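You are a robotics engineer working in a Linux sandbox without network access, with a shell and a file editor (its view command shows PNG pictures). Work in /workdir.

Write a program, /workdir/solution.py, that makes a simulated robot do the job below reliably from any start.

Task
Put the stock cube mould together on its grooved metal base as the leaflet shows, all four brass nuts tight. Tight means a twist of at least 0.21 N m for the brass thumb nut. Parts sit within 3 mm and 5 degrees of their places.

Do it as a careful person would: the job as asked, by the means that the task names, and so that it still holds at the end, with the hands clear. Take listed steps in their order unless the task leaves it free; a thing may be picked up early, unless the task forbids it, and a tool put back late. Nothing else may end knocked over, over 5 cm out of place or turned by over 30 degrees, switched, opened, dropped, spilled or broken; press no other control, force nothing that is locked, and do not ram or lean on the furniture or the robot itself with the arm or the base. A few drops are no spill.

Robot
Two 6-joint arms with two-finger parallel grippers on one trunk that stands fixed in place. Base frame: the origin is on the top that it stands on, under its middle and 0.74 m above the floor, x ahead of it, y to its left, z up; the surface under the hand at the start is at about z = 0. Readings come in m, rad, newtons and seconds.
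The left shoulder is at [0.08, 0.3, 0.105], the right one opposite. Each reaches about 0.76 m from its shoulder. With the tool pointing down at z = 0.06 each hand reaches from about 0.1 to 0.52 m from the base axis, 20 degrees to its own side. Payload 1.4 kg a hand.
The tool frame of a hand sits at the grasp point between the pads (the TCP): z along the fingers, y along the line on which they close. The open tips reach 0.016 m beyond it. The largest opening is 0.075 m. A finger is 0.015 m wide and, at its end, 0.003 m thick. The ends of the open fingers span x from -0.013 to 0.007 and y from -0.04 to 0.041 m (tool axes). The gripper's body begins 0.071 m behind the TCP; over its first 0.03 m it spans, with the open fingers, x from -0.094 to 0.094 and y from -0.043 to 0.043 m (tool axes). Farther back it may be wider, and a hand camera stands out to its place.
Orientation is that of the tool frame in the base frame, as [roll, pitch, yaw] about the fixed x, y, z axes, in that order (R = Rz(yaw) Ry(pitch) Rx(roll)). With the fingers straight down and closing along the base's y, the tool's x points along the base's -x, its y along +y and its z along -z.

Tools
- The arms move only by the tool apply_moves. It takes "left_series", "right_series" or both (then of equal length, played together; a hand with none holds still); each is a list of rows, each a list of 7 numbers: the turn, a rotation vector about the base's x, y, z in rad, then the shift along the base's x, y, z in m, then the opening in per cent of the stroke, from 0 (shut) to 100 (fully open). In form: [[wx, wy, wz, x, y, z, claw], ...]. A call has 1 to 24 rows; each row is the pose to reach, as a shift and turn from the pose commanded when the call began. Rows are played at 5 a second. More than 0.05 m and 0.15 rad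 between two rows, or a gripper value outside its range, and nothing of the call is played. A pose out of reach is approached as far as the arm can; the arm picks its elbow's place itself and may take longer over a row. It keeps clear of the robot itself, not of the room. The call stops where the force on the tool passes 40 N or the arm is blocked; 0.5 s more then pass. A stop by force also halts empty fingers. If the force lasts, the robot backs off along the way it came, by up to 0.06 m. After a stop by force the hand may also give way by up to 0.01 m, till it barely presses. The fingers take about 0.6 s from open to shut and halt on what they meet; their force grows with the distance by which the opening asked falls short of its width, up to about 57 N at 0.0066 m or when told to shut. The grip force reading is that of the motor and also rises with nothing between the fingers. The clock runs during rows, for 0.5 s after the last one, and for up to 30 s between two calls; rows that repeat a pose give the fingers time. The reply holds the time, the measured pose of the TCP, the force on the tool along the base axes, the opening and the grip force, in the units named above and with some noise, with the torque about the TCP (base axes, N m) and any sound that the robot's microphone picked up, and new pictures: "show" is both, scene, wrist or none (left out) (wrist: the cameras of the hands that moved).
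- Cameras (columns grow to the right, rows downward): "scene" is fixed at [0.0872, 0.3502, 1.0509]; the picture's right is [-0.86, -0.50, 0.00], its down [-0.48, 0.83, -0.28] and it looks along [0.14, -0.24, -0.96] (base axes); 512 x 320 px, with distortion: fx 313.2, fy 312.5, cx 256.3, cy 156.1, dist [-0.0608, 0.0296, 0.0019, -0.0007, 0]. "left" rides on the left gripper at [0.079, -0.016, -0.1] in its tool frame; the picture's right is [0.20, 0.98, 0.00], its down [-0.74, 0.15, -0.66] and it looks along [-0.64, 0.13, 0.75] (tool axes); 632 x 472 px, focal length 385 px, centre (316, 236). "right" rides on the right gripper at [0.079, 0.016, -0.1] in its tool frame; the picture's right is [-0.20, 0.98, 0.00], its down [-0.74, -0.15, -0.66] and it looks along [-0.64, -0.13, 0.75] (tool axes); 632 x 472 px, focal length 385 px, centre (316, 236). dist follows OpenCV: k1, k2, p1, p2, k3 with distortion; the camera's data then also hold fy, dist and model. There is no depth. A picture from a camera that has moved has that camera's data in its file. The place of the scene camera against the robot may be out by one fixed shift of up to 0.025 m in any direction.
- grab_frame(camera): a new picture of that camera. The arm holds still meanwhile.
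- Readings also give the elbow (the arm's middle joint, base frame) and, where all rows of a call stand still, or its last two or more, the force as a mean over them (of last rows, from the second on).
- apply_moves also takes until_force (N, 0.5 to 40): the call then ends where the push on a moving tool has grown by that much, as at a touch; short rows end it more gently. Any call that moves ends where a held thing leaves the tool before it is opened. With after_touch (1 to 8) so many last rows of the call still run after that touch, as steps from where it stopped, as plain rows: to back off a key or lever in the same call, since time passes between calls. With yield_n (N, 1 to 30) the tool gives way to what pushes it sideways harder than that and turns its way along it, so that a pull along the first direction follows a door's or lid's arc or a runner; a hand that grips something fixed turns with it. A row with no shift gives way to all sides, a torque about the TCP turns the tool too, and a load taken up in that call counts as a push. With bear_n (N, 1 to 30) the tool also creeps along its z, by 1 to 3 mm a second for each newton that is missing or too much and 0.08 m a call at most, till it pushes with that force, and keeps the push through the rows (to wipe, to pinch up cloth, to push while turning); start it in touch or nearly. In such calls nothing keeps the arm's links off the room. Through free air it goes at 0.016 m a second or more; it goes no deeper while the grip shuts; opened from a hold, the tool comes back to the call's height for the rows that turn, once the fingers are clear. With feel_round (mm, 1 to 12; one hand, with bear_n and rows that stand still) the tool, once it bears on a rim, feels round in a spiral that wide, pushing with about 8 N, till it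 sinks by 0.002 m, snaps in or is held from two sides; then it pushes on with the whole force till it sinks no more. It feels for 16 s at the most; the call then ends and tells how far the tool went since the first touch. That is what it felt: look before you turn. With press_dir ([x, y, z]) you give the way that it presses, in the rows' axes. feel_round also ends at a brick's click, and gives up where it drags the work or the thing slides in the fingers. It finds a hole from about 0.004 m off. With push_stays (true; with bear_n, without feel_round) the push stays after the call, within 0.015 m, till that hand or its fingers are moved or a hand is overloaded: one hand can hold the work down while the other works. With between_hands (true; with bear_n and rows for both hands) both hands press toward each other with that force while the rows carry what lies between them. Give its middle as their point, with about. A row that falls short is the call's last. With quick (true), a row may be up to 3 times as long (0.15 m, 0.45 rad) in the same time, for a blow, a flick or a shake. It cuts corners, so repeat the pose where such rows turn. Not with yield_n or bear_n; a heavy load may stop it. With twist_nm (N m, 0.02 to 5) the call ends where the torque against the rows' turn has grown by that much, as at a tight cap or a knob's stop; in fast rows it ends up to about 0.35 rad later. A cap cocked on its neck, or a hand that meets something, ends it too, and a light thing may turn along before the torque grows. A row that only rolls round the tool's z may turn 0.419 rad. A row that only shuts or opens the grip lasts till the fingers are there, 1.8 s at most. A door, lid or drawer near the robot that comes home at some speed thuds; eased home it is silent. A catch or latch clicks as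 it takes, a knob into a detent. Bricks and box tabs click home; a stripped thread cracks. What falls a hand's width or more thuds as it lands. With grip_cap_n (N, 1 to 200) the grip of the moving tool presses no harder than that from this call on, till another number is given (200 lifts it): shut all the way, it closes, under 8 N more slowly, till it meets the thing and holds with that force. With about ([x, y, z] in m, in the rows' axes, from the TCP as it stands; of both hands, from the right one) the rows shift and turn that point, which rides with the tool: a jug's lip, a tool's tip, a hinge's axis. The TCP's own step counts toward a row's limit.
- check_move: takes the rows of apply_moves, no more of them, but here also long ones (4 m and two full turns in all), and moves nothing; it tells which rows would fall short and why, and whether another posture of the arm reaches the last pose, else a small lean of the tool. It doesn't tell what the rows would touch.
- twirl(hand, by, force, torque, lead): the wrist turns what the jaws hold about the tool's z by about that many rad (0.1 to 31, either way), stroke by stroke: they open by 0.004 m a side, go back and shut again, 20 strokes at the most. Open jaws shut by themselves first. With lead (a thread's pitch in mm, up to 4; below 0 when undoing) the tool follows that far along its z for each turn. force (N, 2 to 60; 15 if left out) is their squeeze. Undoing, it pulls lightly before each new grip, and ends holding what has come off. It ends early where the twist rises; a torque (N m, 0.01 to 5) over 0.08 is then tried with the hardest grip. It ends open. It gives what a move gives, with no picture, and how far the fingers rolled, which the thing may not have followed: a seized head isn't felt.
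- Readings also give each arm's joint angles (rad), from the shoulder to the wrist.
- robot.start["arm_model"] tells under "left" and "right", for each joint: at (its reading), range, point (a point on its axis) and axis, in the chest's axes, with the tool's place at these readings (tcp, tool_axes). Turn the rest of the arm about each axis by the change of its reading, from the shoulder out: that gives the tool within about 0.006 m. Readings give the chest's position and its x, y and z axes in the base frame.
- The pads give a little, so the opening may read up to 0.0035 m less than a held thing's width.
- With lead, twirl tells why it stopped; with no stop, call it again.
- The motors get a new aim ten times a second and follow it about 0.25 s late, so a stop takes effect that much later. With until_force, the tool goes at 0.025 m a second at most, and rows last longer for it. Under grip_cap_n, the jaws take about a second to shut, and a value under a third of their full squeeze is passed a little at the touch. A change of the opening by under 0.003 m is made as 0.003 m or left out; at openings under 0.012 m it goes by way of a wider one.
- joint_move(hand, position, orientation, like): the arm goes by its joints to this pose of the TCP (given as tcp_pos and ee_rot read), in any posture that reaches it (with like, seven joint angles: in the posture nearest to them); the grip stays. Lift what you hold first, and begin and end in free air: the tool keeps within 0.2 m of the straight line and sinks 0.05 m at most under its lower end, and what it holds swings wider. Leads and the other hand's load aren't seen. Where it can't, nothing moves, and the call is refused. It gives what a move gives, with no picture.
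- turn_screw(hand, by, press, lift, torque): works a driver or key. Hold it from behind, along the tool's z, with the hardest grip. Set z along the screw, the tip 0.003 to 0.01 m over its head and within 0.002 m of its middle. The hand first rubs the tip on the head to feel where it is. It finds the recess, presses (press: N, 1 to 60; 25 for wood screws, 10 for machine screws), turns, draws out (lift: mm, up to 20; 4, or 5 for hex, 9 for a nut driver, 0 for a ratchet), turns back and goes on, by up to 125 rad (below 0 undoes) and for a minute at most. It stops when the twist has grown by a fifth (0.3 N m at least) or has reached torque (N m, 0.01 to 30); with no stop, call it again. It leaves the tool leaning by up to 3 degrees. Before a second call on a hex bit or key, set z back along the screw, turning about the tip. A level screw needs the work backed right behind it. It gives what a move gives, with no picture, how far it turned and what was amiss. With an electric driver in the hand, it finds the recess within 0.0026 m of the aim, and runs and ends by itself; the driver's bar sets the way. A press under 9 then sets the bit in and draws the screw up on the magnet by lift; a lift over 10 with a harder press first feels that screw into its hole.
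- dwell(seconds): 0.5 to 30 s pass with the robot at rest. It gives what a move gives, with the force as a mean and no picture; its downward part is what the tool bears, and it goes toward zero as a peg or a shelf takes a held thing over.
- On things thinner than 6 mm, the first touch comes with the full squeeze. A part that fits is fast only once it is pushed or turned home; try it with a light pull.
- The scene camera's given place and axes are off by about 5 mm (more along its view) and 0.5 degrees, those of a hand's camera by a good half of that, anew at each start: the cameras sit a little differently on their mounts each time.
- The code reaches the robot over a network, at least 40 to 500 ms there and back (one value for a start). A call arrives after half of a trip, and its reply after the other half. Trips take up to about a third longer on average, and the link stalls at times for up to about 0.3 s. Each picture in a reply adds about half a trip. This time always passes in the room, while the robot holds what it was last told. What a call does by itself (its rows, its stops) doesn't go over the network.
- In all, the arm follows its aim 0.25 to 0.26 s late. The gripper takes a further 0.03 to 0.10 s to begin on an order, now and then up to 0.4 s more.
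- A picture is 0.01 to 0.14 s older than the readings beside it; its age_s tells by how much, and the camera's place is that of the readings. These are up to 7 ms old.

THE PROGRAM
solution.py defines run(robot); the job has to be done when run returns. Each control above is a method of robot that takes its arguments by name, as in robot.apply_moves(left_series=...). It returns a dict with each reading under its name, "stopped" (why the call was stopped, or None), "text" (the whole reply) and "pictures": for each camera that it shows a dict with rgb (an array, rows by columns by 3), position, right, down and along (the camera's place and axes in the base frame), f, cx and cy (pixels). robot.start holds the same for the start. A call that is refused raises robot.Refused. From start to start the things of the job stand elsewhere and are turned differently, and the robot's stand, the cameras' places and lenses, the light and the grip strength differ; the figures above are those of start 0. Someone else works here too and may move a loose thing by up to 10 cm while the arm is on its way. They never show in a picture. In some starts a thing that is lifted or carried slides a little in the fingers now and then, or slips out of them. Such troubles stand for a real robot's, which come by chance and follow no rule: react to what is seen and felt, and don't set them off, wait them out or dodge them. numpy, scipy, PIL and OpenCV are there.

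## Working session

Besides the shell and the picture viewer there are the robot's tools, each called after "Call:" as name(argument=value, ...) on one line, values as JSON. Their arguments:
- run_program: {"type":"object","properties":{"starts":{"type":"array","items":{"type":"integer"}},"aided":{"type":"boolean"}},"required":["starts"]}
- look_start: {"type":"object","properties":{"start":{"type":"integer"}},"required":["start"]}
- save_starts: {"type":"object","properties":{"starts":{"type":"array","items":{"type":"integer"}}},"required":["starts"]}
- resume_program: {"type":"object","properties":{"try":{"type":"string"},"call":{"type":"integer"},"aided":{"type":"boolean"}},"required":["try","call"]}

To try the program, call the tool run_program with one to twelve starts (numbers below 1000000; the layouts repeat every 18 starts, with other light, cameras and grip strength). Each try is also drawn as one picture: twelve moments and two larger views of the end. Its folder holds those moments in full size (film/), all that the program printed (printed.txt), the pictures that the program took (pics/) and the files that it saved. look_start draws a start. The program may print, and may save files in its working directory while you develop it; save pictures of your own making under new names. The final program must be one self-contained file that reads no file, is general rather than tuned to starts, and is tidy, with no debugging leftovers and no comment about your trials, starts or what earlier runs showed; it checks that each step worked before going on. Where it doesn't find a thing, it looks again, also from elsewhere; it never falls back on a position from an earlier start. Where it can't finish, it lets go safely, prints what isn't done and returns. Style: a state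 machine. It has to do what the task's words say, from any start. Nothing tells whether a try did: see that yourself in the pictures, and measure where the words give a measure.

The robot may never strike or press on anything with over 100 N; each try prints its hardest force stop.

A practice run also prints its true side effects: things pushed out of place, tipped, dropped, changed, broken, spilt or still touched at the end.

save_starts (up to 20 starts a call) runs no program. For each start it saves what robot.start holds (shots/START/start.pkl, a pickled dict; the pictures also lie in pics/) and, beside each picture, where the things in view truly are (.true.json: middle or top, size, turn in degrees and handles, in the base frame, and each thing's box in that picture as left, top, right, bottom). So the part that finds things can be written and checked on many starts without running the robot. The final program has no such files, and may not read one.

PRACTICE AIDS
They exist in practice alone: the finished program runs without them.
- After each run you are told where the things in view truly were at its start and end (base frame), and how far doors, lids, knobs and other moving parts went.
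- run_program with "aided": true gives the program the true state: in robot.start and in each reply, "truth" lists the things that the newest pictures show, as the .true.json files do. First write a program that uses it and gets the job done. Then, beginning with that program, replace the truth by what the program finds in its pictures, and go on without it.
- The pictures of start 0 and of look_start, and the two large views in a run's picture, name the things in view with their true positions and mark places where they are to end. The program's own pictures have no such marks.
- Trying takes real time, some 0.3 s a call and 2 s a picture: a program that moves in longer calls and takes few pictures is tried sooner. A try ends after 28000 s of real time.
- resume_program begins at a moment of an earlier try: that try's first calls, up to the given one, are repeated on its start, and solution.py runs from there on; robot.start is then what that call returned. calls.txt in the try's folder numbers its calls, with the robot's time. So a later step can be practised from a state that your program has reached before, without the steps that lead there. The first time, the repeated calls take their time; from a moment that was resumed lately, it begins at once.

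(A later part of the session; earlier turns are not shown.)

```bash
cd /workdir && cat src/80_job.py src/60_plan.py
```

```text
# ----------------------------------------------------------------------------------------------
# The job
# ----------------------------------------------------------------------------------------------

STUDS = [(x, y) for x in (-STUD_X, STUD_X) for y in (-STUD_Y, STUD_Y)]
# The leaflet's steps, each with its seats on the base.
LEAFLET = {"long slat": [flat(0, (k - 1.5) * PITCH, GROOVE_FLOOR) for k in range(4)],
           "cross slat": [flat((k - 2.5) * PITCH, 0, BASE_TOP, np.pi / 2) for k in range(6)],
           "lid": [flat(0, 0, GRID_TOP - LID_SKIRT)],
           "bar": [flat(x, 0, BAR_FLOOR, np.pi / 2) for x in (-STUD_X, STUD_X)],
           "nut": [flat(x, y, NUT_START) for x, y in STUDS]}
PATIENCE = 8


class Job:
    """The state machine. Each state is a method that gives the name of the next one."""

    def __init__(self, robot):
        self.robot, self.bench = robot, Bench(robot)
        self.state, self.plan, self.target, self.wanted = "survey", None, None, None
        self.setbacks, self.searches, self.tight = 0, 0, []

    def run(self):
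        while self.state:
            try:
                self.state = getattr(self, self.state)()
            except (Setback, self.robot.Refused) as trouble:
                print(f"{self.state}: {trouble}")
                self.trouble, self.setbacks = trouble, self.setbacks + 1
                self.state = None if self.state == "give_up" else "give_up" if self.setbacks > PATIENCE else "recover"

    def seated(self, kind):
        return [part for part in self.bench.belief.parts if part.kind == kind and part.parent is self.bench.base and part.seat is not None]

    def open_seats(self, kind):
        return [Target(self.bench.base, seat, True) for seat in LEAFLET[kind]
                if all(apart(seat, part.seat) > 0.01 for part in self.seated(kind))]

    def survey(self):
        for hand in self.bench.hands:
            hand.calibrate(self.robot.start["pictures"][hand.side])
        self.bench.glance(self.robot.start["pictures"]["scene"])
        self.bench.sweep()
        return "choose"

    def choose(self):
        bench = self.bench
        kind = next((kind for kind in LEAFLET if self.open_seats(kind)), None)
        if kind is None:
            return "screw"
        parts = [part for part in bench.belief.known(kind) if part not in self.seated(kind)]
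        if bench.base.local is None or not parts:
            self.wanted = "base" if parts else kind.replace("slat", "rack")
            return "search"
        seats = self.open_seats(kind)
        if astray := [part for part in parts if part.parent is bench.base]:
            parts, seats = astray[:1], [min(seats, key=lambda seat: apart(seat.local, astray[0].local))]
        self.plan = bench.planner.plan(parts, seats[:1] if kind.endswith("slat") else seats)
        if self.plan is None:
            raise Setback(f"no way was found to bring a {kind} to its place")
        return "pick"

    def search(self):
        bench = self.bench
        if bench.working:
            bench.park(bench.working)
        bench.glance(self.robot.grab_frame(camera="scene")["pictures"]["scene"])
        bench.visit_hints(self.wanted, 3)
        if self.wanted in bench.missing():
            self.searches += 1
            bench.sweep(*((0.22, 0.0), (0.2, -1.4), (0.14, 0.0), (0.2, 1.4))[(self.searches - 1) % 4])
            bench.visit_hints(self.wanted, 3)
        if self.wanted in bench.missing():
            raise Setback(f"a {self.wanted} is still missing")
        return "choose"

    def pick(self):
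        self.bench.pick(self.plan)
        return "place"

    def place(self):
        hand = self.plan.hand
        self.target = self.bench.carried_to(hand, self.plan.target)
        self.bench.place(hand, self.target)
        self.bench.release(hand, self.target, self.plan.hold.opening)
        return "inspect"

    def inspect(self):
        if not self.bench.inspect(self.plan.hand, self.plan.part, self.target):
            raise Setback(f"the {self.plan.part.kind} isn't home")
        if self.target.seat:
            self.setbacks = 0
        return "choose"

    def screw(self):
        nut = next((nut for nut in self.seated("nut") if nut not in self.tight), None)
        if nut is None:
            return "finish"
        self.bench.screw(nut)
        self.tight.append(nut)
        self.setbacks = 0
        return "screw"

    def recover(self):
        hand = self.bench.working
        if hand and hand.held and hand.opening > 0.002:
            return "place"
        if isinstance(self.trouble, Lost):
            self.bench.forget(self.trouble.part.root())
        return "choose"

    def finish(self):
        self.bench.park(self.bench.working)
        print("The mould is together and its four nuts are tight.")

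    def give_up(self):
        print("Not done")


def run(robot):
    Job(robot).run()


# ----------------------------------------------------------------------------------------------
# Choosing the hand, the grip and the way
# ----------------------------------------------------------------------------------------------

# Height of the finger tips on the part, places along it, the grip's turn, the width there and the opening to come with.
Hold = collections.namedtuple("Hold", "height places spin width opening")
HOLDS = {"long slat": [Hold(0.020, (0, -0.03, 0.03), 0, 0.005, 0.018)],
         "cross slat": [Hold(0.019, (-0.002, -0.032, 0.028), 0, 0.005, 0.016)],
         "lid": [Hold(0.016, (0,), 0, 0.0155, 0.034), Hold(0.016, (0,), np.pi / 2, 0.047, 0.064)],
         "bar": [Hold(0.004, (0, -0.025, 0.025, -0.05), 0, 0.024, 0.040)],
         "nut": [Hold(0.005, (0,), 0, 0.027, 0.042)]}
# How far over its seat each part is lined up.
HOVER = {"long slat": 0.016, "cross slat": 0.033, "lid": 0.012, "bar": 0.030, "nut": 0.010}
TILTS = np.arange(0, 0.65, 0.1)
BEARABLE = 4.0

# The grip is the tool's pose on the part, once the part's frame is turned by spin.
Plan = collections.namedtuple("Plan", "cost hand part hold grip spin target")
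# A pose on the base or in a rack, or on the table if the parent is None. Seats are the places of the leaflet.
Target = collections.namedtuple("Target", "parent local seat")


def where(target):
    return target.local if target.parent is None else target.parent.pose() @ target.local


def grip_at(hold, place, tilt):
    return flat(yaw=hold.spin) @ tool_down((place, 0, hold.height), 0, tilt) @ flat(z=-FINGER_TIP)


def upright(T):
    return flat(*T[:3, 3], yaw_of(T))


class Planner:
    def __init__(self, belief, hands, room):
        self.belief, self.hands, self.room = belief, hands, room

    def strain(self, hand, T, rise, opening, part):
        """The cost of working at a tool pose and a little above it: it grows near joint limits and obstacles."""
        if np.linalg.norm(T[:2, 3] - hand.chain.foot[:2]) > 0.66:
            return np.inf
        room = hand.solve(T)[1]
        if room > 0.04:
            room = min(room, hand.solve(raised(T, rise))[1])
        if room <= 0.04:
            return np.inf
        return 0.03 / room + np.exp(-self.room.clearance(apply(T, hand.points(opening)), [part]) / 0.004)

    def best_spin(self, hand, part, T, grip, rise, opening):
        """The cheapest of the turns that leave a part at T looking the same, with its cost."""
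        spins = hand.heading_to(T) - yaw_of(T) + np.arange(-1.8, 1.9, 0.45) if part.kind == "nut" else (0.0, np.pi)
        return min((self.strain(hand, T @ flat(yaw=spin) @ grip, rise, opening, part), spin) for spin in spins)

    def options(self, part, T, rise):
        """For each hand and grip that can serve a part at T, the cost and the spin."""
        options = {}
        for hand, hold, tilt in itertools.product(self.hands, HOLDS[part.kind], TILTS):
            for place in hold.places:
                cost, spin = self.best_spin(hand, part, T, grip_at(hold, place, tilt), rise, hold.opening)
                if cost < BEARABLE:
                    options[hand, hold, place, tilt] = cost + 0.25 * tilt + 6 * abs(place) + 0.3 * hold.spin, spin
        return options

    def picks(self, part):
        return self.options(part, upright(part.pose()), 0.02)

    def places(self, part, target):
        return self.options(part, where(target), HOVER[part.kind] if target.seat else 0.015)

    @staticmethod
    def join(part, picks, places, target):
        """The cheapest plan with the same hand and grip at both ends, or None."""
        plans = [Plan(cost + places[key][0], key[0], part, key[1], grip_at(*key[1:]), spin, target)
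                 for key, (cost, spin) in picks.items() if key in places]
        return min(plans, key=lambda plan: plan.cost, default=None)

    def stopovers(self, part):
        """Places where a part can be set down to be gripped anew: empty slots for slats, bare table for the rest."""
        if part.kind.endswith("slat"):
            for rack in self.belief.known("long rack", part.kind.replace("slat", "rack")):
                taken = [other.local[1, 3] for other in self.belief.family(rack) if other is not rack]
                for y in rack.shape.slots:
                    if all(abs(y - other) > 0.01 for other in taken):
                        yield Target(rack, flat(0, y, RACK_FLOOR), False)
            return
        spots = sorted(itertools.product(np.arange(0.14, 0.45, 0.03), np.arange(-0.36, 0.37, 0.03)),
                       key=lambda spot: np.hypot(spot[0] - 0.24, spot[1]))
        for x, y in spots:
            for yaw in (0,) if part.kind == "nut" else np.arange(6) * np.pi / 6:
                if self.room.vacant(part, flat(x, y, 0, yaw)):
                    yield Target(None, flat(x, y, 0, yaw), False)

    def plan(self, parts, seats):
        """The cheapest way to bring one of the parts to one of the seats, or to a stopover on the way."""
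        picks = {part: self.picks(part) for part in parts}
        places = [(seat, self.places(parts[0], seat)) for seat in seats]
        plans = [self.join(part, picks[part], options, seat) for part in parts for seat, options in places]
        best = min(filter(None, plans), key=lambda plan: plan.cost, default=None)
        if best is None or best.cost > BEARABLE:
            part = min(parts, key=lambda part: min((cost for cost, _ in picks[part].values()), default=np.inf))
            for count, stop in enumerate(itertools.islice(self.stopovers(part), 60)):
                there = self.places(part, stop)
                first = self.join(part, picks[part], there, stop)
                for second in filter(None, [first and self.join(part, there, options, seat) for seat, options in places]):
                    if best is None or first.cost + second.cost + 1 < best.cost:
                        best = first._replace(cost=first.cost + second.cost + 1)
                if best and count >= 10:
                    break
        return best

    def strokes(self, nut):
        """The hand, its grip and the run of yaws (clockwise) that turn a nut on its stud farthest at a time."""
        hold, options = HOLDS["nut"][0], []
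        for hand, tilt in itertools.product(self.hands, TILTS):
            grip, run = grip_at(hold, 0, tilt), []
            for yaw in hand.heading_to(nut.pose()) + np.arange(2.4, -2.41, -0.1):
                fine = self.strain(hand, flat(*nut.pose()[:3, 3], yaw) @ grip, 0.003, hold.opening, nut) < 0.9
                run = run + [yaw] if fine else []
                if len(run) > 6:
                    options.append((min(0.1 * len(run), 3.3) - 2.5 * tilt - 0.01 * abs(len(run) - 33), hand, grip, np.array(run)))
        if not options:
            raise Setback("no hand can turn this nut")
        return max(options, key=lambda option: option[0])[1:]
```

```bash
cd /workdir && cat src/30_belief.py src/20_picture.py
```

```text
# ----------------------------------------------------------------------------------------------
# What the robot believes: a tree of frames whose errors share one Kalman filter
# ----------------------------------------------------------------------------------------------

STATES = 256


def spread(shift, angle):
    """Standard deviations of a pose, from those of its shifts (m) and turns (rad)."""
    return np.r_[np.broadcast_to(shift, 3), np.broadcast_to(angle, 3)]


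def lying(shift, yaw):
    return spread((shift, shift, 0.0001), (0.0005, 0.0005, yaw))


class Frame:
    """A camera or a part, placed relative to its parent (None is the base frame)."""

    def __init__(self, belief, kind=None):
        self.belief, self.kind, self.shape = belief, kind, SHAPES.get(kind)
        self.states = belief.enrol(self, 6)
        self.parent, self.local, self.seat = None, None, None

    def put(self, parent, local, deviation):
        self.parent, self.local = parent, local
        self.belief.reset(self.states, deviation)

    def loosen(self, deviation):
        self.belief.covariance[self.states, self.states] += np.diag(deviation ** 2)

    def nudge(self, change):
        if self.local is not None:
            self.local = self.local @ step(change)

    def save(self):
        return self.local

    def restore(self, local):
        self.local = local

    def pose(self):
        return self.local if self.parent is None else self.parent.pose() @ self.local

    def sensitivity(self):
        """The twist (base frame) that each of the filter's states gives this frame."""
        twists = np.zeros((6, STATES)) if self.parent is None else self.parent.sensitivity()
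        twists[:, self.states] = adjoint(self.pose())
        return twists

    def root(self):
        """The rack or base that a part is in, or else the part itself."""
        return self.parent if isinstance(self.parent, Frame) else self


class Match:
    """How well a part's model agreed with a picture."""

    def __init__(self, points=0.0, edges=0.0):
        self.points, self.edges = points, edges

    @staticmethod
    def of(matches):
        points = sum(match.points for match in matches)
        return Match(points, sum(match.points * match.edges for match in matches) / max(points, 1e-6))

    def share(self):
        return self.edges * self.points / (self.points + 8)

    def good(self, share=0.5, points=12):
        return self.points >= points and self.edges >= share


class Belief:
    def __init__(self):
        self.covariance = np.zeros((STATES, STATES))
        self.members, self.used = [], 0
        self.parts = []
        self.random = np.random.default_rng(0)

    def enrol(self, member, count):
        self.used += count
        states = slice(self.used - count, self.used)
        self.members.append((member, states))
        return states

    def part(self, kind):
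        self.parts.append(Frame(self, kind))
        return self.parts[-1]

    def known(self, *kinds):
        return [part for part in self.parts if part.root().local is not None and (not kinds or part.kind in kinds)]

    def family(self, part):
        return [other for other in self.parts if other.root() is part.root()]

    def reset(self, states, deviation):
        self.covariance[states, :] = self.covariance[:, states] = 0
        self.covariance[states, states] = np.diag(np.asarray(deviation) ** 2)

    def nudge(self, change):
        for member, states in self.members:
            member.nudge(change[states])

    def doubt(self, frame, other):
        """Standard deviations of a frame's pose (in its own axes) as seen from another frame."""
        twists = adjoint(inverse(frame.pose())) @ (frame.sensitivity() - other.sensitivity())
        return np.sqrt(np.maximum(np.diag(twists @ self.covariance @ twists.T), 0))

    def unhidden(self, points, eye):
        """Which points (base frame) no known part hides from the eye."""
        clear = np.ones(len(points), bool)
        for part in self.known():
            into = inverse(part.pose())
            local, origin = apply(into, points), apply(into, eye)
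            ray = local - origin
            low, high = part.shape.solids[:, 0].min(0), part.shape.solids[:, 1].max(0)
            with np.errstate(divide="ignore", invalid="ignore"):
                one, two = (low - origin) / ray, (high - origin) / ray
            enter = np.minimum(one, two).max(1)
            near = np.flatnonzero(clear & (np.maximum(one, two).min(1) > enter) & (enter < 1))
            clear[near] = ~part.shape.hides(local[near], origin)
        return clear

    def save(self):
        return [member.save() for member, _ in self.members], self.covariance.copy()

    def restore(self, saved):
        for (member, _), mean in zip(self.members, saved[0]):
            member.restore(mean)
        self.covariance = saved[1].copy()

    def learn(self, picture, camera, parts):
        """Fits the parts to a picture and updates the filter; gives their matches."""
        fit = Fit(self, picture, camera, parts, np.zeros(STATES))
        guess = fit.search() if fit.reach > 3 else fit.best_of(fit.around(fit.origin, 5, 1.3), (5, 3, 2))
        change = fit.gain @ guess
        self.nudge(change)
        fit = Fit(self, picture, camera, parts, -change)
        guess, information, matches = fit.refine(fit.origin, (3, 2, 2, 2))
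        self.nudge(fit.gain @ guess - change)
        self.covariance -= fit.gain @ (np.eye(len(guess)) - np.linalg.inv(information)) @ fit.gain.T
        self.covariance = (self.covariance + self.covariance.T) / 2
        return dict(zip(parts, matches))

    def observe(self, picture, camera, parts, need, doubts=()):
        """Learns from a picture if each group of parts in need agrees with it; gives their matches, or None.

        While they agree poorly, each of the doubts (frames with added deviations) is tried in turn.
        """
        before, best = self.save(), None
        for doubt in ({}, *doubts):
            self.restore(before)
            for frame, deviation in doubt.items():
                frame.loosen(deviation)
            matches = self.learn(picture, camera, parts)
            groups = [Match.of([matches[part] for part in group]) for group in need]
            merit = np.mean([match.share() for match in [Match.of(matches.values()), *groups]])
            if best is None or merit > best[0] + 0.04:
                best = merit, groups, self.save()
            if all(match.good(0.64, 0) or match.points < 8 for match in best[1]):
                break
        agreed = all(match.good() for match in best[1])
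        self.restore(best[2] if agreed else before)
        return best[1] if agreed else None


class Fit:
    """The fit of some parts to one picture.

    Its unknowns are a vector with a standard normal prior, which basis turns into a twist of each
    part relative to the camera, and gain into a change of the filter's states.
    """

    def __init__(self, belief, picture, camera, parts, mean):
        self.belief, self.picture, self.parts = belief, picture, parts
        self.eye = camera.pose()
        own = camera.sensitivity()
        self.world = [part.pose() for part in parts]
        self.seen = [inverse(self.eye) @ T for T in self.world]
        twists = np.vstack([adjoint(inverse(T)) @ (part.sensitivity() - own) for T, part in zip(self.world, parts)])
        values, vectors = np.linalg.eigh(twists @ belief.covariance @ twists.T)
        values, vectors = np.sqrt(values[values > 1e-11]), vectors[:, values > 1e-11]
        self.basis = (vectors * values).reshape(len(parts), 6, -1)
        self.gain = belief.covariance @ twists.T @ (vectors / values)
        self.offset = (twists @ mean).reshape(-1, 6)
        self.origin = -(vectors / values).T @ self.offset.ravel()
        rows = [part.shape.facing(inverse(M)[:3, 3]) for part, M in zip(parts, self.seen)]
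        self.owner = np.concatenate([np.full(len(r), k) for k, r in enumerate(rows)])
        self.rows = np.vstack(rows)
        points, directions = self.placed(np.array(self.world))
        clear = belief.unhidden(points, self.eye[:3, 3])
        points, directions = self.placed(np.array(self.seen))
        pixels, self.normals, length = picture.project(points, directions)
        size = np.array([picture.width, picture.height])
        keep = clear & (points[:, 2] > 0.03) & (length > 0.15) & (np.abs(pixels - size / 2) < size / 2 + 60).all(1)
        self.rows, self.owner, self.normals = self.rows[keep], self.owner[keep], self.normals[keep]
        self.reach, self.stride = 0.0, 1 + len(self.rows) // 350
        if keep.any():
            slopes = self.slopes(np.array(self.seen), points[keep], self.normals, slice(None))
            self.reach = np.percentile(np.linalg.norm(slopes, axis=1), 80)

    def poses(self, guess):
        return np.array([M @ step(twist) for M, twist in zip(self.seen, self.offset + self.basis @ guess)])

    def placed(self, poses, some=slice(None)):
        T, rows = poses[self.owner[some]], self.rows[some]
        return (np.einsum("nij,nj->ni", T[:, :3, :3], rows[:, :3]) + T[:, :3, 3],
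                np.einsum("nij,nj->ni", T[:, :3, :3], rows[:, 3:6]))

    def slopes(self, poses, points, normals, some):
        """How far each unknown moves each edge point across its edge, in pixels."""
        pull = np.c_[normals, -(normals * points[:, :2]).sum(1) / points[:, 2]] * self.picture.focal[0] / points[:, 2:]
        pull = np.einsum("nij,ni->nj", poses[self.owner[some], :3, :3], pull)
        twist = np.c_[pull, np.cross(self.rows[some, :3], pull)]
        return np.einsum("ni,nij->nj", twist, self.basis[self.owner[some]])

    def refine(self, guess, reaches, stride=1):
        """Pulls the model onto the nearest edges; gives the unknowns, their information and the matches."""
        information, matches = np.eye(len(guess)), [Match() for _ in self.parts]
        for reach in reaches:
            poses = self.poses(guess)
            some = np.arange(0, len(self.rows), stride)
            points, directions = self.placed(poses, some)
            pixels, normals, _ = self.picture.project(points, directions)
            free = self.picture.lookup(self.picture.free, pixels) > 0
            if free.sum() < 6:
                break
            some, points, pixels, normals = some[free], points[free], pixels[free], normals[free]
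            offset, clarity = self.picture.snap(pixels, normals, reach)
            slopes = self.slopes(poses, points, normals, some)
            weight = self.rows[some, 12] * clarity ** 2 / (1 + (offset / (0.35 * reach + 0.2)) ** 2) ** 2
            count = np.bincount(self.owner[some], self.rows[some, 12], len(self.parts))
            # The errors along one part's edges go together, so many points count for little more than some.
            weight *= stride / (1.0 + 0.5 * reach) ** 2 / (1 + stride * count[self.owner[some]] / 150)
            information = np.eye(len(guess)) + slopes.T @ (slopes * weight[:, None])
            guess = guess + np.linalg.solve(information, slopes.T @ (weight * offset) - guess)
            hits = np.bincount(self.owner[some], self.rows[some, 12] * clarity * np.exp(-0.5 * offset ** 2), len(self.parts))
            matches = [Match(stride * n, h / max(n, 1e-6)) for n, h in zip(count, hits)]
        return guess, information, matches

    def around(self, guess, count, scatter):
        return np.r_[[guess], guess + scatter * self.belief.random.normal(size=(count, len(guess)))]

    def best_of(self, starts, reaches):
        """Refines each start; gives the end that lies best on the picture's edges."""
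        ends = []
        for start in starts:
            guess, _, matches = self.refine(start, reaches, self.stride)
            ends.append((Match.of(matches).share() - 0.002 * guess @ guess, guess))
        return max(ends, key=lambda end: end[0])[1]

    def spots(self):
        """Points on and round the parts that lie on the table, with the colours they should show."""
        owners, points, colours = [], [], []
        for k, part in enumerate(self.parts):
            if part.parent is None and part.shape.size:
                length, width, height = part.shape.size
                angle = np.arange(24) * np.pi / 12
                ring = np.c_[np.cos(angle), np.sin(angle)]
                if part.kind != "nut":
                    ring /= np.abs(ring).max(1, keepdims=True)
                half = np.array([length, width]) / 2
                spots = np.r_[np.c_[ring * (half - min(0.005, width / 3)), np.full(24, height)], np.c_[ring * (half + 0.008), np.zeros(24)]]
                clear = self.belief.unhidden(apply(self.world[k], spots), self.eye[:3, 3])
                owners += [k] * clear.sum()
                points += list(spots[clear])
                colours += list(np.repeat([part.shape.colour, TABLE], 24)[clear])
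        return np.array(owners, int), np.reshape(points, (-1, 3)), np.array(colours, int)

    def pixels_of(self, guesses, owners, points):
        """The pixels of some points of the parts, for each of many guesses."""
        pixels = np.zeros((len(guesses), len(points), 2))
        for k in np.unique(owners):
            twists = self.offset[k] + guesses @ self.basis[k].T
            moved = points[owners == k] @ Rotation.from_rotvec(twists[:, 3:]).as_matrix().transpose(0, 2, 1) + twists[:, None, :3]
            pixels[:, owners == k] = self.picture.pixels(apply(self.seen[k], moved))
        return pixels

    def search(self):
        """Tries many guesses from the prior, then refines the most promising ones."""
        picture, random = self.picture, self.belief.random
        count = np.bincount(self.owner)[self.owner]
        chance = self.rows[:, 12] / np.sqrt(count)
        some = random.choice(len(self.rows), min(200, len(self.rows)), False, chance / chance.sum())
        sector = np.round(np.arctan2(self.normals[some, 1], self.normals[some, 0]) * 12 / np.pi).astype(int) % 12
        spots = self.spots()

        def colour_merit(guesses):
            if not len(spots[0]):
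                return np.zeros(len(guesses))
            shares = picture.lookup(picture.colours(), self.pixels_of(guesses, *spots[:2]))
            right = np.take_along_axis(shares, spots[2][None, :, None], 2)[..., 0]
            return right.sum(1) / (shares.sum((1, 2)) + 3)

        def merit(guesses, width):
            pixels = self.pixels_of(guesses, self.owner[some], self.rows[some, :3])
            free = picture.lookup(picture.free, pixels)
            u = np.clip(pixels[..., 0], 0, picture.width - 1).round().astype(int)
            v = np.clip(pixels[..., 1], 0, picture.height - 1).round().astype(int)
            hits = np.exp(-picture.edge_maps()[v, u, sector] / width) * free
            return hits.sum(1) / (free.sum(1) + 12) + 0.6 * colour_merit(guesses) - 0.002 * (guesses ** 2).sum(1)

        guesses = random.normal(size=(800, len(self.origin))) * random.uniform(0.2, 1.5, (800, 1))
        for width, scatter in ((max(4.0, self.reach / 3), 0.35), (max(3.0, self.reach / 6), 0.15)):
            best = guesses[np.argsort(-merit(guesses, width))[:30]]
            guesses = np.r_[best, np.repeat(best, 16, 0) + random.normal(size=(480, len(self.origin))) * scatter]
        starts = np.r_[guesses[np.argsort(-merit(guesses, 3.0))[[0, 1, 3, 8, 20, 50]]], [self.origin]]
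        ends = np.array([self.refine(guess, (10, 7, 5, 3, 3), self.stride)[0] for guess in starts])
        ends = ends[np.argsort(-merit(ends, 1.5))]
        return self.best_of(np.r_[ends[:2], self.around(ends[0], 6, min(1.0, 3 / self.reach))], (5, 3, 2, 2))


# ----------------------------------------------------------------------------------------------
# Pictures: projection, edges and colours
# ----------------------------------------------------------------------------------------------

# Colours as log(red / green) and log(blue / green), with their spread.
COLOURS = {TABLE: (-0.18, 0.19, 0.07), GREY: (0.0, 0.0, 0.06), GREEN: (-0.50, -0.35, 0.16), WOOD: (0.26, -0.36, 0.13),
           ORANGE: (0.52, -0.92, 0.20), BRASS: (0.20, -0.78, 0.17)}


class Picture:
    def __init__(self, data):
        self.rgb = np.ascontiguousarray(data["rgb"])
        self.height, self.width = self.rgb.shape[:2]
        self.focal = np.array([data["f"], data.get("fy", data["f"])], float)
        self.centre = np.array([data["cx"], data["cy"]], float) - 0.5
        self.dist = None if data.get("dist") is None else np.array(data["dist"], float)
        self.place = pose(orthonormal(np.array([data["right"], data["down"], data["along"]], float).T), data["position"])
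        self.log = np.log(cv2.GaussianBlur(self.rgb.astype(np.float32), (0, 0), 0.7) + 12)
        self.free = np.ones((self.height, self.width), np.uint8)
        self._colours = self._edge_maps = None

    def pixels(self, points):
        xy = points[..., :2] / np.maximum(points[..., 2:], 1e-3)
        if self.dist is not None:
            k1, k2, p1, p2, k3 = self.dist[:5]
            x, y = xy[..., 0], xy[..., 1]
            r = np.minimum(x * x + y * y, 2.0)
            scale = 1 + r * (k1 + r * (k2 + r * k3))
            xy = np.stack([x * scale + 2 * p1 * x * y + p2 * (r + 2 * x * x),
                           y * scale + p1 * (r + 2 * y * y) + 2 * p2 * x * y], -1)
        return xy * self.focal + self.centre

    def lookup(self, image, pixels, outside=0):
        """Values of an image at these pixels."""
        u, v = np.clip(pixels[..., 0], -9, 9999).round().astype(int), np.clip(pixels[..., 1], -9, 9999).round().astype(int)
        inside = (u >= 2) & (v >= 2) & (u < self.width - 2) & (v < self.height - 2)
        values = image[v * inside, u * inside]
        return np.where(inside.reshape(inside.shape + (1,) * (image.ndim - 2)), values, outside)

    def block(self, points, margin):
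        """Takes the outline of these points (camera axes) out of the picture."""
        hull = cv2.convexHull(np.clip(self.pixels(points), -3000, 3000).astype(np.int32))
        cv2.fillConvexPoly(self.free, hull, 0)
        cv2.polylines(self.free, [hull], True, 0, 2 * margin)

    def project(self, points, directions):
        """Pixels of edge points (camera axes), the edges' normals there, and how little they are foreshortened."""
        pixels = self.pixels(points)
        along = self.pixels(points + 1e-4 * directions) - pixels
        length = np.linalg.norm(along, axis=1) + 1e-12
        return pixels, np.c_[-along[:, 1], along[:, 0]] / length[:, None], length * points[:, 2] / self.focal[0] / 1e-4

    def snap(self, pixels, normals, reach):
        """Looks across each model edge for a picture edge; gives its offset and how clear it is (0 to 1)."""
        across = np.arange(-reach - 1, reach + 1.01, 0.5)
        line = (pixels[:, None] + across[None, :, None] * normals[:, None]).astype(np.float32)
        along = np.c_[normals[:, 1], -normals[:, 0]].astype(np.float32)[:, None]
        profile = sum(cv2.remap(self.log, line + shift * along, None, cv2.INTER_LINEAR, borderMode=cv2.BORDER_REPLICATE)
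                      for shift in (-2, -1, 0, 1, 2)) / 5
        slope = np.sqrt(((profile[:, 2:] - profile[:, :-2]) ** 2).mean(2))
        middle, offsets = slope[:, 1:-1], across[2:-2]
        merit = np.minimum(middle, 0.05) ** 0.5 * middle ** 0.15 * np.exp(-0.5 * (offsets / (0.6 * reach)) ** 2)
        merit *= (middle >= slope[:, :-2]) & (middle > slope[:, 2:])
        row, best = np.arange(len(merit)), merit.argmax(1)
        before, peak, after = slope[row, best], slope[row, best + 1], slope[row, best + 2]
        offset = offsets[best] + 0.25 * np.clip((before - after) / np.minimum(before - 2 * peak + after, -1e-9), -1, 1)
        return offset, np.where(merit[row, best] > 0, np.clip((peak - 0.006) / 0.022, 0, 1), 0)

    def edge_maps(self):
        """For 12 directions of the normal, the distance from each pixel to the nearest such edge."""
        if self._edge_maps is None:
            smooth = cv2.GaussianBlur(self.log, (0, 0), 1.0)
            gx, gy = cv2.Sobel(smooth, cv2.CV_32F, 1, 0) / 8, cv2.Sobel(smooth, cv2.CV_32F, 0, 1) / 8
            channel = (gx * gx + gy * gy).argmax(2)[..., None]
            gx, gy = (np.take_along_axis(g, channel, 2)[..., 0] for g in (gx, gy))
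            edges = cv2.Canny((gx * 1e4).astype(np.int16), (gy * 1e4).astype(np.int16), 110, 190, L2gradient=True) > 0
            angle = np.arctan2(gy, gx)
            self._edge_maps = np.stack([
                cv2.distanceTransform((~(edges & (np.abs(wrap(angle - k * np.pi / 12, np.pi)) < 0.26))).astype(np.uint8),
                                      cv2.DIST_L2, 3) for k in range(12)], -1)
        return self._edge_maps

    def colours(self):
        """For each pixel, the shares of the colour classes; all zero where it can't be told."""
        if self._colours is None:
            log = np.log(cv2.GaussianBlur(self.rgb.astype(np.float32), (0, 0), 0.6) + 6)
            chroma = np.stack([log[..., 0] - log[..., 1], log[..., 2] - log[..., 1]], -1)
            light = log.mean(2)
            table = np.array(COLOURS[TABLE][:2])
            cast, level = table, np.median(light)
            blue = (np.linalg.norm(chroma - table, axis=2) < 0.15) & (self.free > 0)
            if blue.mean() > 0.04:
                cast, level = np.median(chroma[blue], 0), np.median(light[blue])
            chroma -= np.clip(0.7 * (cast - table), -0.06, 0.06).astype(np.float32)
            cost = np.stack([np.linalg.norm(chroma - np.float32(c[:2]), axis=2) / c[2] for c in COLOURS.values()], -1)
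            share = 1 / (1 + cost ** 2) ** 3
            share /= share.sum(2, keepdims=True)
            dark = np.clip((level - 0.25 - light) / 0.25, 0, 1) * (share[..., GREY] + 0.5 * share[..., TABLE])
            share = np.concatenate([share * (1 - dark[..., None]), dark[..., None]], 2)
            self._colours = (share * self.free[..., None]).astype(np.float32)
        return self._colours
```

```bash
cd /workdir && cat src/40_arm.py src/50_table.py
```

```text
# ----------------------------------------------------------------------------------------------
# The arms: kinematics, their errors, and the moves that the robot is asked for
# ----------------------------------------------------------------------------------------------

JOINTS = [0, 1, 3, 4, 5, 6]
STROKE = 0.075
FLIP = np.diag([-1.0, 1.0, -1.0])
# For each joint: how far its command must lead to overcome friction, its backlash (rad), its spring (N m / rad).
DEAD_BAND = np.array([0.006, 0.009, 0.0085, 0.0125, 0.0105, 0.007])
BACKLASH = np.array([0.0023, 0.0, 0.0, 0.0007, 0.002, 0.0007])
STIFFNESS = np.array([90.0, 95.0, 95.0, 10.0, 11.0, 10.0])
PLAY = spread(0.0012, 0.004)


class Chain:
    """A turning base, three pitch joints in one plane, a sideways wrist and a roll."""

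    def __init__(self, start, side):
        model = start["arm_model"][side]
        q, self.range = np.array(model["at"])[JOINTS], np.array(model["range"])[JOINTS]
        point, axis = np.array(model["point"])[JOINTS] + start["chest position"], np.array(model["axis"])[JOINTS]
        self.foot = point[0] * (1, 1, 0)
        self.sign = np.sign(axis[0, 2])
        outward = np.cross(axis[1], EZ)
        wrist = point[4] + axis[4] * (axis[4] @ (point[5] - point[4]))
        plane = np.array([[(p - self.foot) @ outward, p[2]] for p in (point[1], point[2], point[3], wrist)])
        links = np.diff(plane, axis=0)
        self.shoulder, self.lengths = plane[0], np.linalg.norm(links, axis=1)
        self.bends = wrap(np.arctan2(links[:, 0], links[:, 1]) - np.cumsum(q[1:4]))
        self.reach = np.array(model["tool_axes"]) @ (np.array(model["tcp"]) + start["chest position"] - wrist)

    def forward(self, q):
        """The tool's pose, and a point on and the direction of each joint's axis."""
        heading = turn(EZ * self.sign * q[0])
        angles = np.cumsum(q[1:4]) + self.bends
        plane = np.cumsum(np.r_[[self.shoulder], np.c_[np.sin(angles), np.cos(angles)] * self.lengths[:, None]], 0)
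        points = self.foot + plane[:, :1] * heading[:, 0] + plane[:, 1:] * EZ
        pitched = heading @ turn(EY * (q[1:4].sum() - np.pi))
        leaned = pitched @ turn(-EX * self.sign * (q[4] - np.pi / 2))
        R = leaned @ turn(-EZ * self.sign * q[5]) @ FLIP
        axes = np.array([EZ * self.sign, *[heading[:, 1]] * 3, -self.sign * pitched[:, 0], -self.sign * leaned[:, 2]])
        return pose(R, points[3] + R @ self.reach), np.r_[[self.foot], points, points[3:]], axes

    def tool(self, q):
        return self.forward(q)[0]

    def solve(self, T):
        """The joint angles for a tool pose; out of reach, the elbow comes out straight."""
        wrist = T[:3, 3] - T[:3, :3] @ self.reach - self.foot
        heading = np.arctan2(wrist[1], wrist[0])
        R = turn(-EZ * heading) @ T[:3, :3] @ FLIP
        pitch, lean, roll = np.arctan2(R[0, 2], R[2, 2]), -np.arcsin(np.clip(R[1, 2], -1, 1)), np.arctan2(R[1, 0], R[1, 1])
        last = pitch + np.pi + self.bends[2]
        span = np.array([np.hypot(wrist[0], wrist[1]), wrist[2]]) - self.shoulder - self.lengths[2] * np.array([np.sin(last), np.cos(last)])
        upper, lower = self.lengths[:2]
        cosine = (span @ span - upper ** 2 - lower ** 2) / (2 * upper * lower)
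        elbow = np.arccos(np.clip(cosine, -1, 1))
        first = np.arctan2(span[0], span[1]) - np.arctan2(lower * np.sin(elbow), upper + lower * np.cos(elbow))
        q1 = first - self.bends[0]
        q2 = first + elbow - self.bends[1] - q1
        return np.array([self.sign * heading, q1, q2, pitch + np.pi - q1 - q2, np.pi / 2 - self.sign * lean, -self.sign * roll])

    def room(self, q):
        """The least angle that any joint has left, with a straight elbow counted as a limit."""
        return min((q - self.range[:, 0]).min(), (self.range[:, 1] - q).min(), (q[2] + self.bends[1] - self.bends[0] - 0.3) / 2)


class Hand:
    """One arm: where its tool truly is, as far as the filter knows, and how to send it somewhere."""

    def __init__(self, robot, belief, side):
        self.robot, self.belief, self.side = robot, belief, side
        self.chain = Chain(robot.start, side)
        self.outward = 1 if side == "left" else -1
        # Joint offsets (6), the stand's pose (6), sag of four joints (4), passing play at the tool (6).
        self.errors = np.zeros(22)
        self.states = belief.enrol(self, 22)
        self.play_states = slice(self.states.stop - 6, self.states.stop)
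        belief.reset(self.states, np.r_[0.012, 0.015, 0.025, 0.04, 0.04, 0.045, spread(0.003, 0.01), 0.015, 0.02, 0.03, 0.03, PLAY])
        self.q, self.slack, self.dead_band = None, np.zeros(6), DEAD_BAND.copy()
        self.held = None
        self.read(robot.start)
        self.claw = 100.0
        self.camera = Frame(belief)
        self.camera.put(self, inverse(self.reading) @ Picture(robot.start["pictures"][side]).place, spread(0.0025, 0.004))
        self.fingers = Frame(belief)
        self.fingers.put(self, np.eye(4), spread(0.0001, 0.001))

    def nudge(self, change):
        self.errors = self.errors + change

    def save(self):
        return self.errors.copy()

    def restore(self, errors):
        self.errors = errors.copy()

    def loosen(self, deviation):
        self.belief.covariance[self.play_states, self.play_states] += np.diag(deviation ** 2)

    def levers(self, q):
        """For joints 1 to 4, about how hard the arm's weight turns them."""
        T, points, axes = self.chain.forward(q)
        weight = (points[4] + T[:3, 3]) / 2
        return np.cross(weight - points[1:5], axes[1:5])[:, 2] - (0.3, 0.2, 0, 0)

    def bent(self, q):
        return q + self.errors[:6] + np.r_[0, self.errors[12:16] * self.levers(q), 0]

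    def stand(self):
        foot = pose(np.eye(3), self.chain.foot)
        return foot @ step(self.errors[6:12]) @ inverse(foot)

    def pose_at(self, q):
        return self.stand() @ self.chain.tool(self.bent(q)) @ step(self.errors[16:])

    def pose(self):
        return self.pose_at(self.q)

    def sensitivity(self):
        _, points, axes = self.chain.forward(self.bent(self.q))
        joints = adjoint(self.stand()) @ np.c_[np.cross(points, axes), axes].T
        twists = np.zeros((6, STATES))
        twists[:, self.states] = np.c_[joints, adjoint(pose(np.eye(3), self.chain.foot)),
                                       joints[:, 1:5] * self.levers(self.q), adjoint(self.pose())]
        return twists

    def solve(self, T):
        """The joint readings at which the tool truly is at T, and the room that the joints have there."""
        bent = self.chain.solve(inverse(self.stand()) @ T @ inverse(step(self.errors[16:])))
        q = 2 * bent - self.bent(bent - self.errors[:6]) - self.errors[:6]
        return q, self.chain.room(q)

    def read(self, reply):
        """Takes in the readings of a reply. The play at the tool changes as the arm moves."""
        side = self.side
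        reading = pose(Rotation.from_euler("xyz", reply[side + "_ee_rot"]).as_matrix(), reply[side + "_tcp_pos"])
        self.motors = (self.chain.solve(reading) + np.array(reply[side + "_joint angles"])[JOINTS]) / 2
        if self.q is None:
            self.q = self.motors
        else:
            self.q = np.clip(self.q, self.motors - BACKLASH, self.motors + BACKLASH)
            moved = twist_of(inverse(self.reading) @ reading)
            kept = np.exp(-np.linalg.norm(moved[:3]) / 0.04 - np.linalg.norm(moved[3:]) / 0.3 - 0.15)
            play, covariance = self.play_states, self.belief.covariance
            self.errors[16:] *= kept
            covariance[play, :] *= kept
            covariance[:, play] *= kept
            covariance[play, play] += np.diag((1 - kept ** 2) * PLAY ** 2)
        self.reading = reading
        self.opening, self.grip_force = reply[side + "_opening"], reply[side + "_grasp_force"]
        self.force, self.torque = np.array(reply[side + "_force"]), np.array(reply[side + "_ft_torque"])
        self.reply = reply

    def play(self, changes, claws=None, touch=False, speed=1.0, **options):
        """Plays changes of the joint commands, in as many rows as they need. Gives why it was stopped, or None."""
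        start, command = self.q, self.q + self.slack
        limits = self.chain.range + (0.012, -0.012)
        changes = [np.clip(command + change, *limits.T) - command for change in changes]
        rows = [(command, self.chain.tool(command), self.claw)]
        for change, claw in zip(changes, claws or [self.claw] * len(changes)):
            before = rows[-1]
            for count in itertools.count(1):
                postures = np.linspace(before[0], command + change, count + 1)[1:]
                poses = [before[1], *map(self.chain.tool, postures)]
                gaps = np.array([twist_of(inverse(A) @ B) for A, B in zip(poses, poses[1:])])
                if max(np.linalg.norm(gaps[:, :3], axis=1).max() / 0.047, np.linalg.norm(gaps[:, 3:], axis=1).max() / 0.14,
                       np.abs(postures[0] - before[0]).max() / 0.2) < speed:
                    break
            rows += [(q, T, claw) for q, T in zip(postures, poses[1:])]
        if np.abs(rows[-1][0] - rows[-2][0]).max() > 0.06:
            rows.append(rows[-1])
        if speed > 1:
            options["quick"] = True
        stopped = None
        while len(rows) > 1 and not stopped:
            first = rows[0][1]
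            series = [[*turn_of(T[:3, :3] @ first[:3, :3].T).tolist(), *(T[:3, 3] - first[:3, 3]).tolist(), float(claw)]
                      for _, T, claw in rows[1:25]]
            self.read(self.robot.apply_moves(**{self.side + "_series": series}, **options))
            rows, stopped = rows[len(series):], self.reply["stopped"]
            self.claw = rows[0][2]
        if stopped:
            self.slack = np.zeros(6)
            if "twist_nm" not in options:
                raise Setback(f"the {self.side} arm was stopped: {stopped}")
        else:
            self.note_slack(start, changes, touch)
        return stopped

    def note_slack(self, start, changes, touch):
        """Keeps track of how far each command now leads its joint, and learns the dead bands."""
        steps = np.diff([np.zeros(6), *changes], axis=0)
        last = np.zeros(6)
        for one in steps:
            last = np.where(one * last >= 0, last + one, np.where(np.abs(one) > 0.002, one, last))
        way = np.sign(last)
        driven = (np.abs(last) > 2.3 * self.dead_band) | ((self.q - start) * way > 0.003) & (np.abs(changes[-1] - last) < 0.002)
        driven &= not touch
        self.q = np.where(driven, self.motors - way * BACKLASH, self.q)
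        grown = changes[-1] - (self.q - start)
        turned = driven & (self.slack * way < -0.9 * self.dead_band) & (np.abs(changes[-1]).max() < 0.4)
        self.dead_band += 0.2 * turned * (np.clip(np.abs(grown) / 2, 0.4 * DEAD_BAND, 2.5 * DEAD_BAND) - self.dead_band)
        self.slack = self.slack + grown
        if not touch:
            self.slack = np.where(driven, way * self.dead_band, np.clip(self.slack, -1.4 * self.dead_band, 1.4 * self.dead_band))

    def follow(self, path, claws=None, pushes=None, **options):
        """Goes through these joint readings; each command leads by what the joint's friction swallows.

        With pushes (a force at the tool for each row, base axes) it also leads by what the springs give.
        """
        changes, before, slack = [], self.q, np.clip(self.slack, -self.dead_band, self.dead_band)
        for k, q in enumerate(path):
            way = q - before
            slack = np.where(np.abs(way) > 0.0015, np.sign(way) * self.dead_band, slack)
            spring = 0.0
            if pushes is not None:
                T, points, axes = self.chain.forward(q)
                spring = np.cross(axes, T[:3, 3] - points) @ pushes[k] / STIFFNESS
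            changes.append(q - self.q + slack + spring - self.slack)
            before = np.where(np.abs(way) > 0.0015, q, before)
        return self.play(changes, claws, **options)

    def trace(self, poses, **options):
        return self.follow([self.posture(T) for T in poses], **options)

    def posture(self, T):
        """The joint readings for a pose; the tool leans outward about its point if only that reaches it."""
        out = (T[:3, 3] - self.chain.foot) * (1, 1, 0)
        axis = np.cross(out, EZ) / np.linalg.norm(out)
        for lean in np.arange(0, 0.9, 0.02):
            q, _ = self.solve(pose(turn(axis * lean) @ T[:3, :3], T[:3, 3]))
            roll = np.clip(q[5], *(self.chain.range[5] + (0.035, -0.035)))
            if abs(roll - q[5]) < 0.15 and self.chain.room(np.r_[q[:5], roll]) > 0.03:
                return np.r_[q[:5], roll]
        raise Setback(f"the {self.side} arm can't reach {T[:3, 3].round(3)}")

    def line(self, goal, pace=0.03):
        """Poses along the straight way from here to a goal."""
        here = self.pose()
        shift, spin = goal[:3, 3] - here[:3, 3], turn_of(goal[:3, :3] @ here[:3, :3].T)
        count = int(max(np.linalg.norm(shift) / pace, np.linalg.norm(spin) / 0.13)) + 1
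        return [pose(turn(spin * k / count) @ here[:3, :3], here[:3, 3] + shift * k / count) for k in range(1, count + 1)]

    def go(self, goal, pace=0.025, **options):
        return self.trace(self.line(goal, pace), **options)

    def points(self, opening=None):
        return gripper_points(self.claw * STROKE / 100 if opening is None else opening, self.camera.local[:3, 3])

    def loaded_points(self):
        if self.held is None:
            return self.points()
        return np.r_[self.points(self.opening), apply(self.held.local, self.held.shape.outline())]

    def miss(self, goal):
        """Shift and turn (base axes) that are still missing to a pose."""
        here = self.pose()
        return np.r_[goal[:3, 3] - here[:3, 3], turn_of(goal[:3, :3] @ here[:3, :3].T)]

    def settle(self, goal, side=0.001, height=0.0015, lean=0.015, yaw=0.008, tries=3):
        """Corrects the pose until it is within these bounds of the goal; gives the number of moves made."""
        goal, bounds = self.pose_at(self.posture(goal)), np.array([side, side, height, lean, lean, yaw])
        for done in range(tries):
            miss = self.miss(goal)
            if (np.abs(miss) < bounds).all():
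                return done
            T, points, axes = self.chain.forward(self.q)
            slopes = np.c_[np.cross(axes, T[:3, 3] - points), axes].T / bounds[:, None]
            options = []
            for moving in itertools.product((False, True), repeat=6):
                change = np.zeros(6)
                if any(moving):
                    change[list(moving)] = np.linalg.lstsq(slopes[:, list(moving)], miss / bounds, rcond=None)[0]
                reverses = np.abs(np.sign(change) - self.slack / self.dead_band) * moving
                cost = np.sum((miss / bounds - slopes @ change) ** 2) + 0.15 * sum(moving) + 0.1 * reverses.sum()
                options.append((cost, change))
            change = min(options, key=lambda option: option[0])[1]
            if not change.any():
                return done
            self.follow([np.clip(self.q + change, *self.chain.range.T)])
        return tries

    def stance(self, heading, radius=0.14, spin=0.0):
        """A pose high over the table, at a heading counted from straight ahead toward the arm's own side."""
        heading *= self.outward
        return tool_down(self.chain.foot + (radius * np.cos(heading), radius * np.sin(heading), 0.15), heading + spin)

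    def heading_to(self, T):
        return np.arctan2(T[1, 3] - self.chain.foot[1], T[0, 3] - self.chain.foot[0])

    def open_to(self, width, rows=1, **options):
        claw = float(np.clip(100 * width / STROKE, 0, 100))
        return self.play([np.zeros(6)] * rows, [claw] * rows, touch=True, **options)

    def look(self):
        """A new picture of the hand's camera, with the gripper taken out of it."""
        reply = self.robot.apply_moves(**{self.side + "_series": [[0.0] * 6 + [self.claw]]}, show="wrist")
        before = self.q
        self.read(reply)
        self.slack = self.slack - (self.q - before)
        picture = Picture(reply["pictures"][self.side])
        picture.free[int(0.82 * picture.height):] = 0
        for hull in finger_hulls(self.opening):
            picture.block(apply(inverse(self.camera.local), hull), 5)
        return picture

    def calibrate(self, data):
        """Finds the camera's place on the hand from the fingers in its picture."""
        picture = Picture(data)
        self.fingers.shape = fingers_shape(self.opening)
        self.belief.observe(picture, self.camera, [self.fingers], [[self.fingers]])


# ----------------------------------------------------------------------------------------------
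# The table seen from above: where parts seem to lie, and where there is room
# ----------------------------------------------------------------------------------------------

CELL = 0.004
CORNER = np.array([-0.12, -0.76])
CELLS = np.stack(np.meshgrid(np.arange(205), np.arange(380), indexing="ij"), -1) * CELL + CORNER
# For each thing that lies on the table: how many there are, and how much of it each colour may cover.
LOOKS = {"base": (1, {GREY: 1.0, DARK: 0.15}), "lid": (1, {GREEN: 1.0}),
         "cross rack": (1, {ORANGE: 0.8, WOOD: 0.55, BRASS: 0.3}), "long rack": (1, {WOOD: 0.7, GREY: 0.5, DARK: 0.25}),
         "bar": (2, {WOOD: 1.0, ORANGE: 0.5}), "nut": (4, {BRASS: 1.0, ORANGE: 0.3, WOOD: 0.3})}


def overhead(picture, eye, height):
    """The picture's colour shares on a level plane; zero where it doesn't see that plane well."""
    points = np.dstack([CELLS, np.full(CELLS.shape[:2], height)])
    local = apply(inverse(eye), points)
    steep = (local[..., 2] > 0.05) & (np.linalg.norm(CELLS - eye[:2, 3], axis=2) < 2.4 * eye[2, 3])
    return (picture.lookup(picture.colours(), picture.pixels(local)) * steep[..., None]).astype(np.float32)


def stencils(kind, yaw):
    """Weights for the cells that a part covers and for those round it."""
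    length, width, height = SHAPES[kind].size
    count = int((np.hypot(length, width) / 2 + 0.025) / CELL)
    offsets = np.stack(np.meshgrid(*[np.arange(-count, count + 1) * CELL] * 2, indexing="ij"), -1) @ turn(EZ * yaw)[:2, :2]
    if kind == "nut":
        outside = np.linalg.norm(offsets, axis=2) - NUT_RADIUS
    else:
        outside = (np.abs(offsets) - (length / 2, width / 2)).max(2)
    inner, outer = np.clip(-outside / CELL, 0, 1), np.clip(2 - np.abs(outside - 0.008 - height / 3) / CELL, 0, 1)
    return (inner / inner.sum()).astype(np.float32), (outer / outer.sum()).astype(np.float32)


def sightings(picture, eye, kind):
    """Where things of a kind seem to lie: their merit, their pose and how much of them is in view; best first."""
    caps = LOOKS[kind][1]
    shares = overhead(picture, eye, 0.7 * SHAPES[kind].size[2])
    own = shares[..., list(caps)]
    if own.sum() < 8:
        return []
    seen = shares.sum(2)
    rows, columns = (slice(max(0, k.min() - 12), k.max() + 12) for k in np.nonzero(seen))
    inside = np.dstack([seen, own])[rows, columns]
    outside = np.dstack([seen, seen - shares[..., TABLE] + 2 * own.sum(2)])[rows, columns]
    yaws = np.linspace(0, np.pi, {"nut": 1, "bar": 36}.get(kind, 24), endpoint=False)
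    merits, views = [], []
    for yaw in yaws:
        inner, outer = (cv2.filter2D(layers, -1, stencil, borderType=cv2.BORDER_CONSTANT)
                        for layers, stencil in zip((inside, outside), stencils(kind, yaw)))
        cover = np.minimum(inner[..., 1:] / (0.85 * inner[..., :1] + 0.15), list(caps.values())).sum(2)
        merits.append(cover - (outer[..., 1] / 3 + 0.15 * (1 - outer[..., 0])) / (0.85 * outer[..., 0] + 0.15))
        views.append(np.minimum(inner[..., 0], outer[..., 0] + 0.1))
    merit, best = np.max(merits, 0), np.argmax(merits, 0)
    cells, found = CELLS[rows, columns], []
    while merit.max() > 0.25 and len(found) < LOOKS[kind][0] + 2:
        at = np.unravel_index(merit.argmax(), merit.shape)
        place = flat(*cells[at], 0, yaws[best[at]])
        found.append((float(merit[at]), place, float(views[best[at]][at])))
        local = np.abs((cells - cells[at]) @ place[:2, :2])
        merit[(local < np.array(SHAPES[kind].size[:2]) / 2 + 0.012).all(2)] = 0
    return found


def cells_of(points):
    return tuple(np.clip(((points[:, :2] - CORNER) / CELL).round().astype(int), 0, np.array(CELLS.shape[:2]) - 1).T)


def disc(radius):
    return cv2.getStructuringElement(cv2.MORPH_ELLIPSE, (2 * int(radius / CELL) + 1,) * 2)


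class Room:
    """What is in the way: the parts, the robot's own posts, and whatever didn't look like bare table."""

    def __init__(self, belief, hands):
        self.belief = belief
        self.feet = [hand.chain.foot[:2] for hand in hands]
        self.bare = np.zeros(CELLS.shape[:2], np.uint8)
        self.heights = np.zeros(CELLS.shape[:2])

    def chart(self, views):
        """Maps the table from pictures and their eyes. Unknown things, such as the leaflet, count as steep hills."""
        covered = np.zeros_like(self.bare)
        for part in self.belief.known():
            local = np.abs((CELLS - part.pose()[:2, 3]) @ part.pose()[:2, :2])
            covered |= (local < np.array(part.shape.size[:2]) / 2).all(2)
        for picture, eye in views:
            self.bare |= cv2.morphologyEx(np.uint8(overhead(picture, eye, 0.0)[..., TABLE] > 0.5), cv2.MORPH_OPEN, disc(0.008))
        self.bare = cv2.morphologyEx(self.bare | covered, cv2.MORPH_CLOSE, disc(0.008))
        level = self.bare | cv2.dilate(covered, disc(0.02))
        for foot in self.feet:
            level |= np.linalg.norm(CELLS - foot, axis=2) < 0.2
        self.heights = np.minimum(2 * CELL * cv2.distanceTransform(1 - level, cv2.DIST_L2, 3), 0.3)

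    def clearance(self, points, ignore=()):
        """The least distance from some points to anything but the table and the parts to ignore."""
        heights = self.heights[cells_of(points)]
        gaps = [0.05, np.where(heights > 0.015, (points[:, 2] - heights) / 2, 1).min(),
                np.linalg.norm(points[:, :2], axis=1).min() - 0.07]
        gaps += [np.linalg.norm(points[:, :2] - foot, axis=1).min() - 0.055 for foot in self.feet]
        for part in self.belief.known():
            if part not in ignore:
                local = apply(inverse(part.pose()), points)
                solids = part.shape.solids
                near = ((local > solids[:, 0].min(0) - 0.025) & (local < solids[:, 1].max(0) + 0.025)).all(1)
                if near.any():
                    gaps.append(part.shape.gap(local[near]).min())
        return min(gaps)

    def vacant(self, part, T):
        """Whether a part could lie at T with some room round it."""
        outline = apply(T, part.shape.outline())
        around = np.vstack([outline + shift for shift in 0.012 * np.array([EX, -EX, EY, -EY])])
        return self.bare[cells_of(around)].all() and self.clearance(outline, [part]) > 0.02
```

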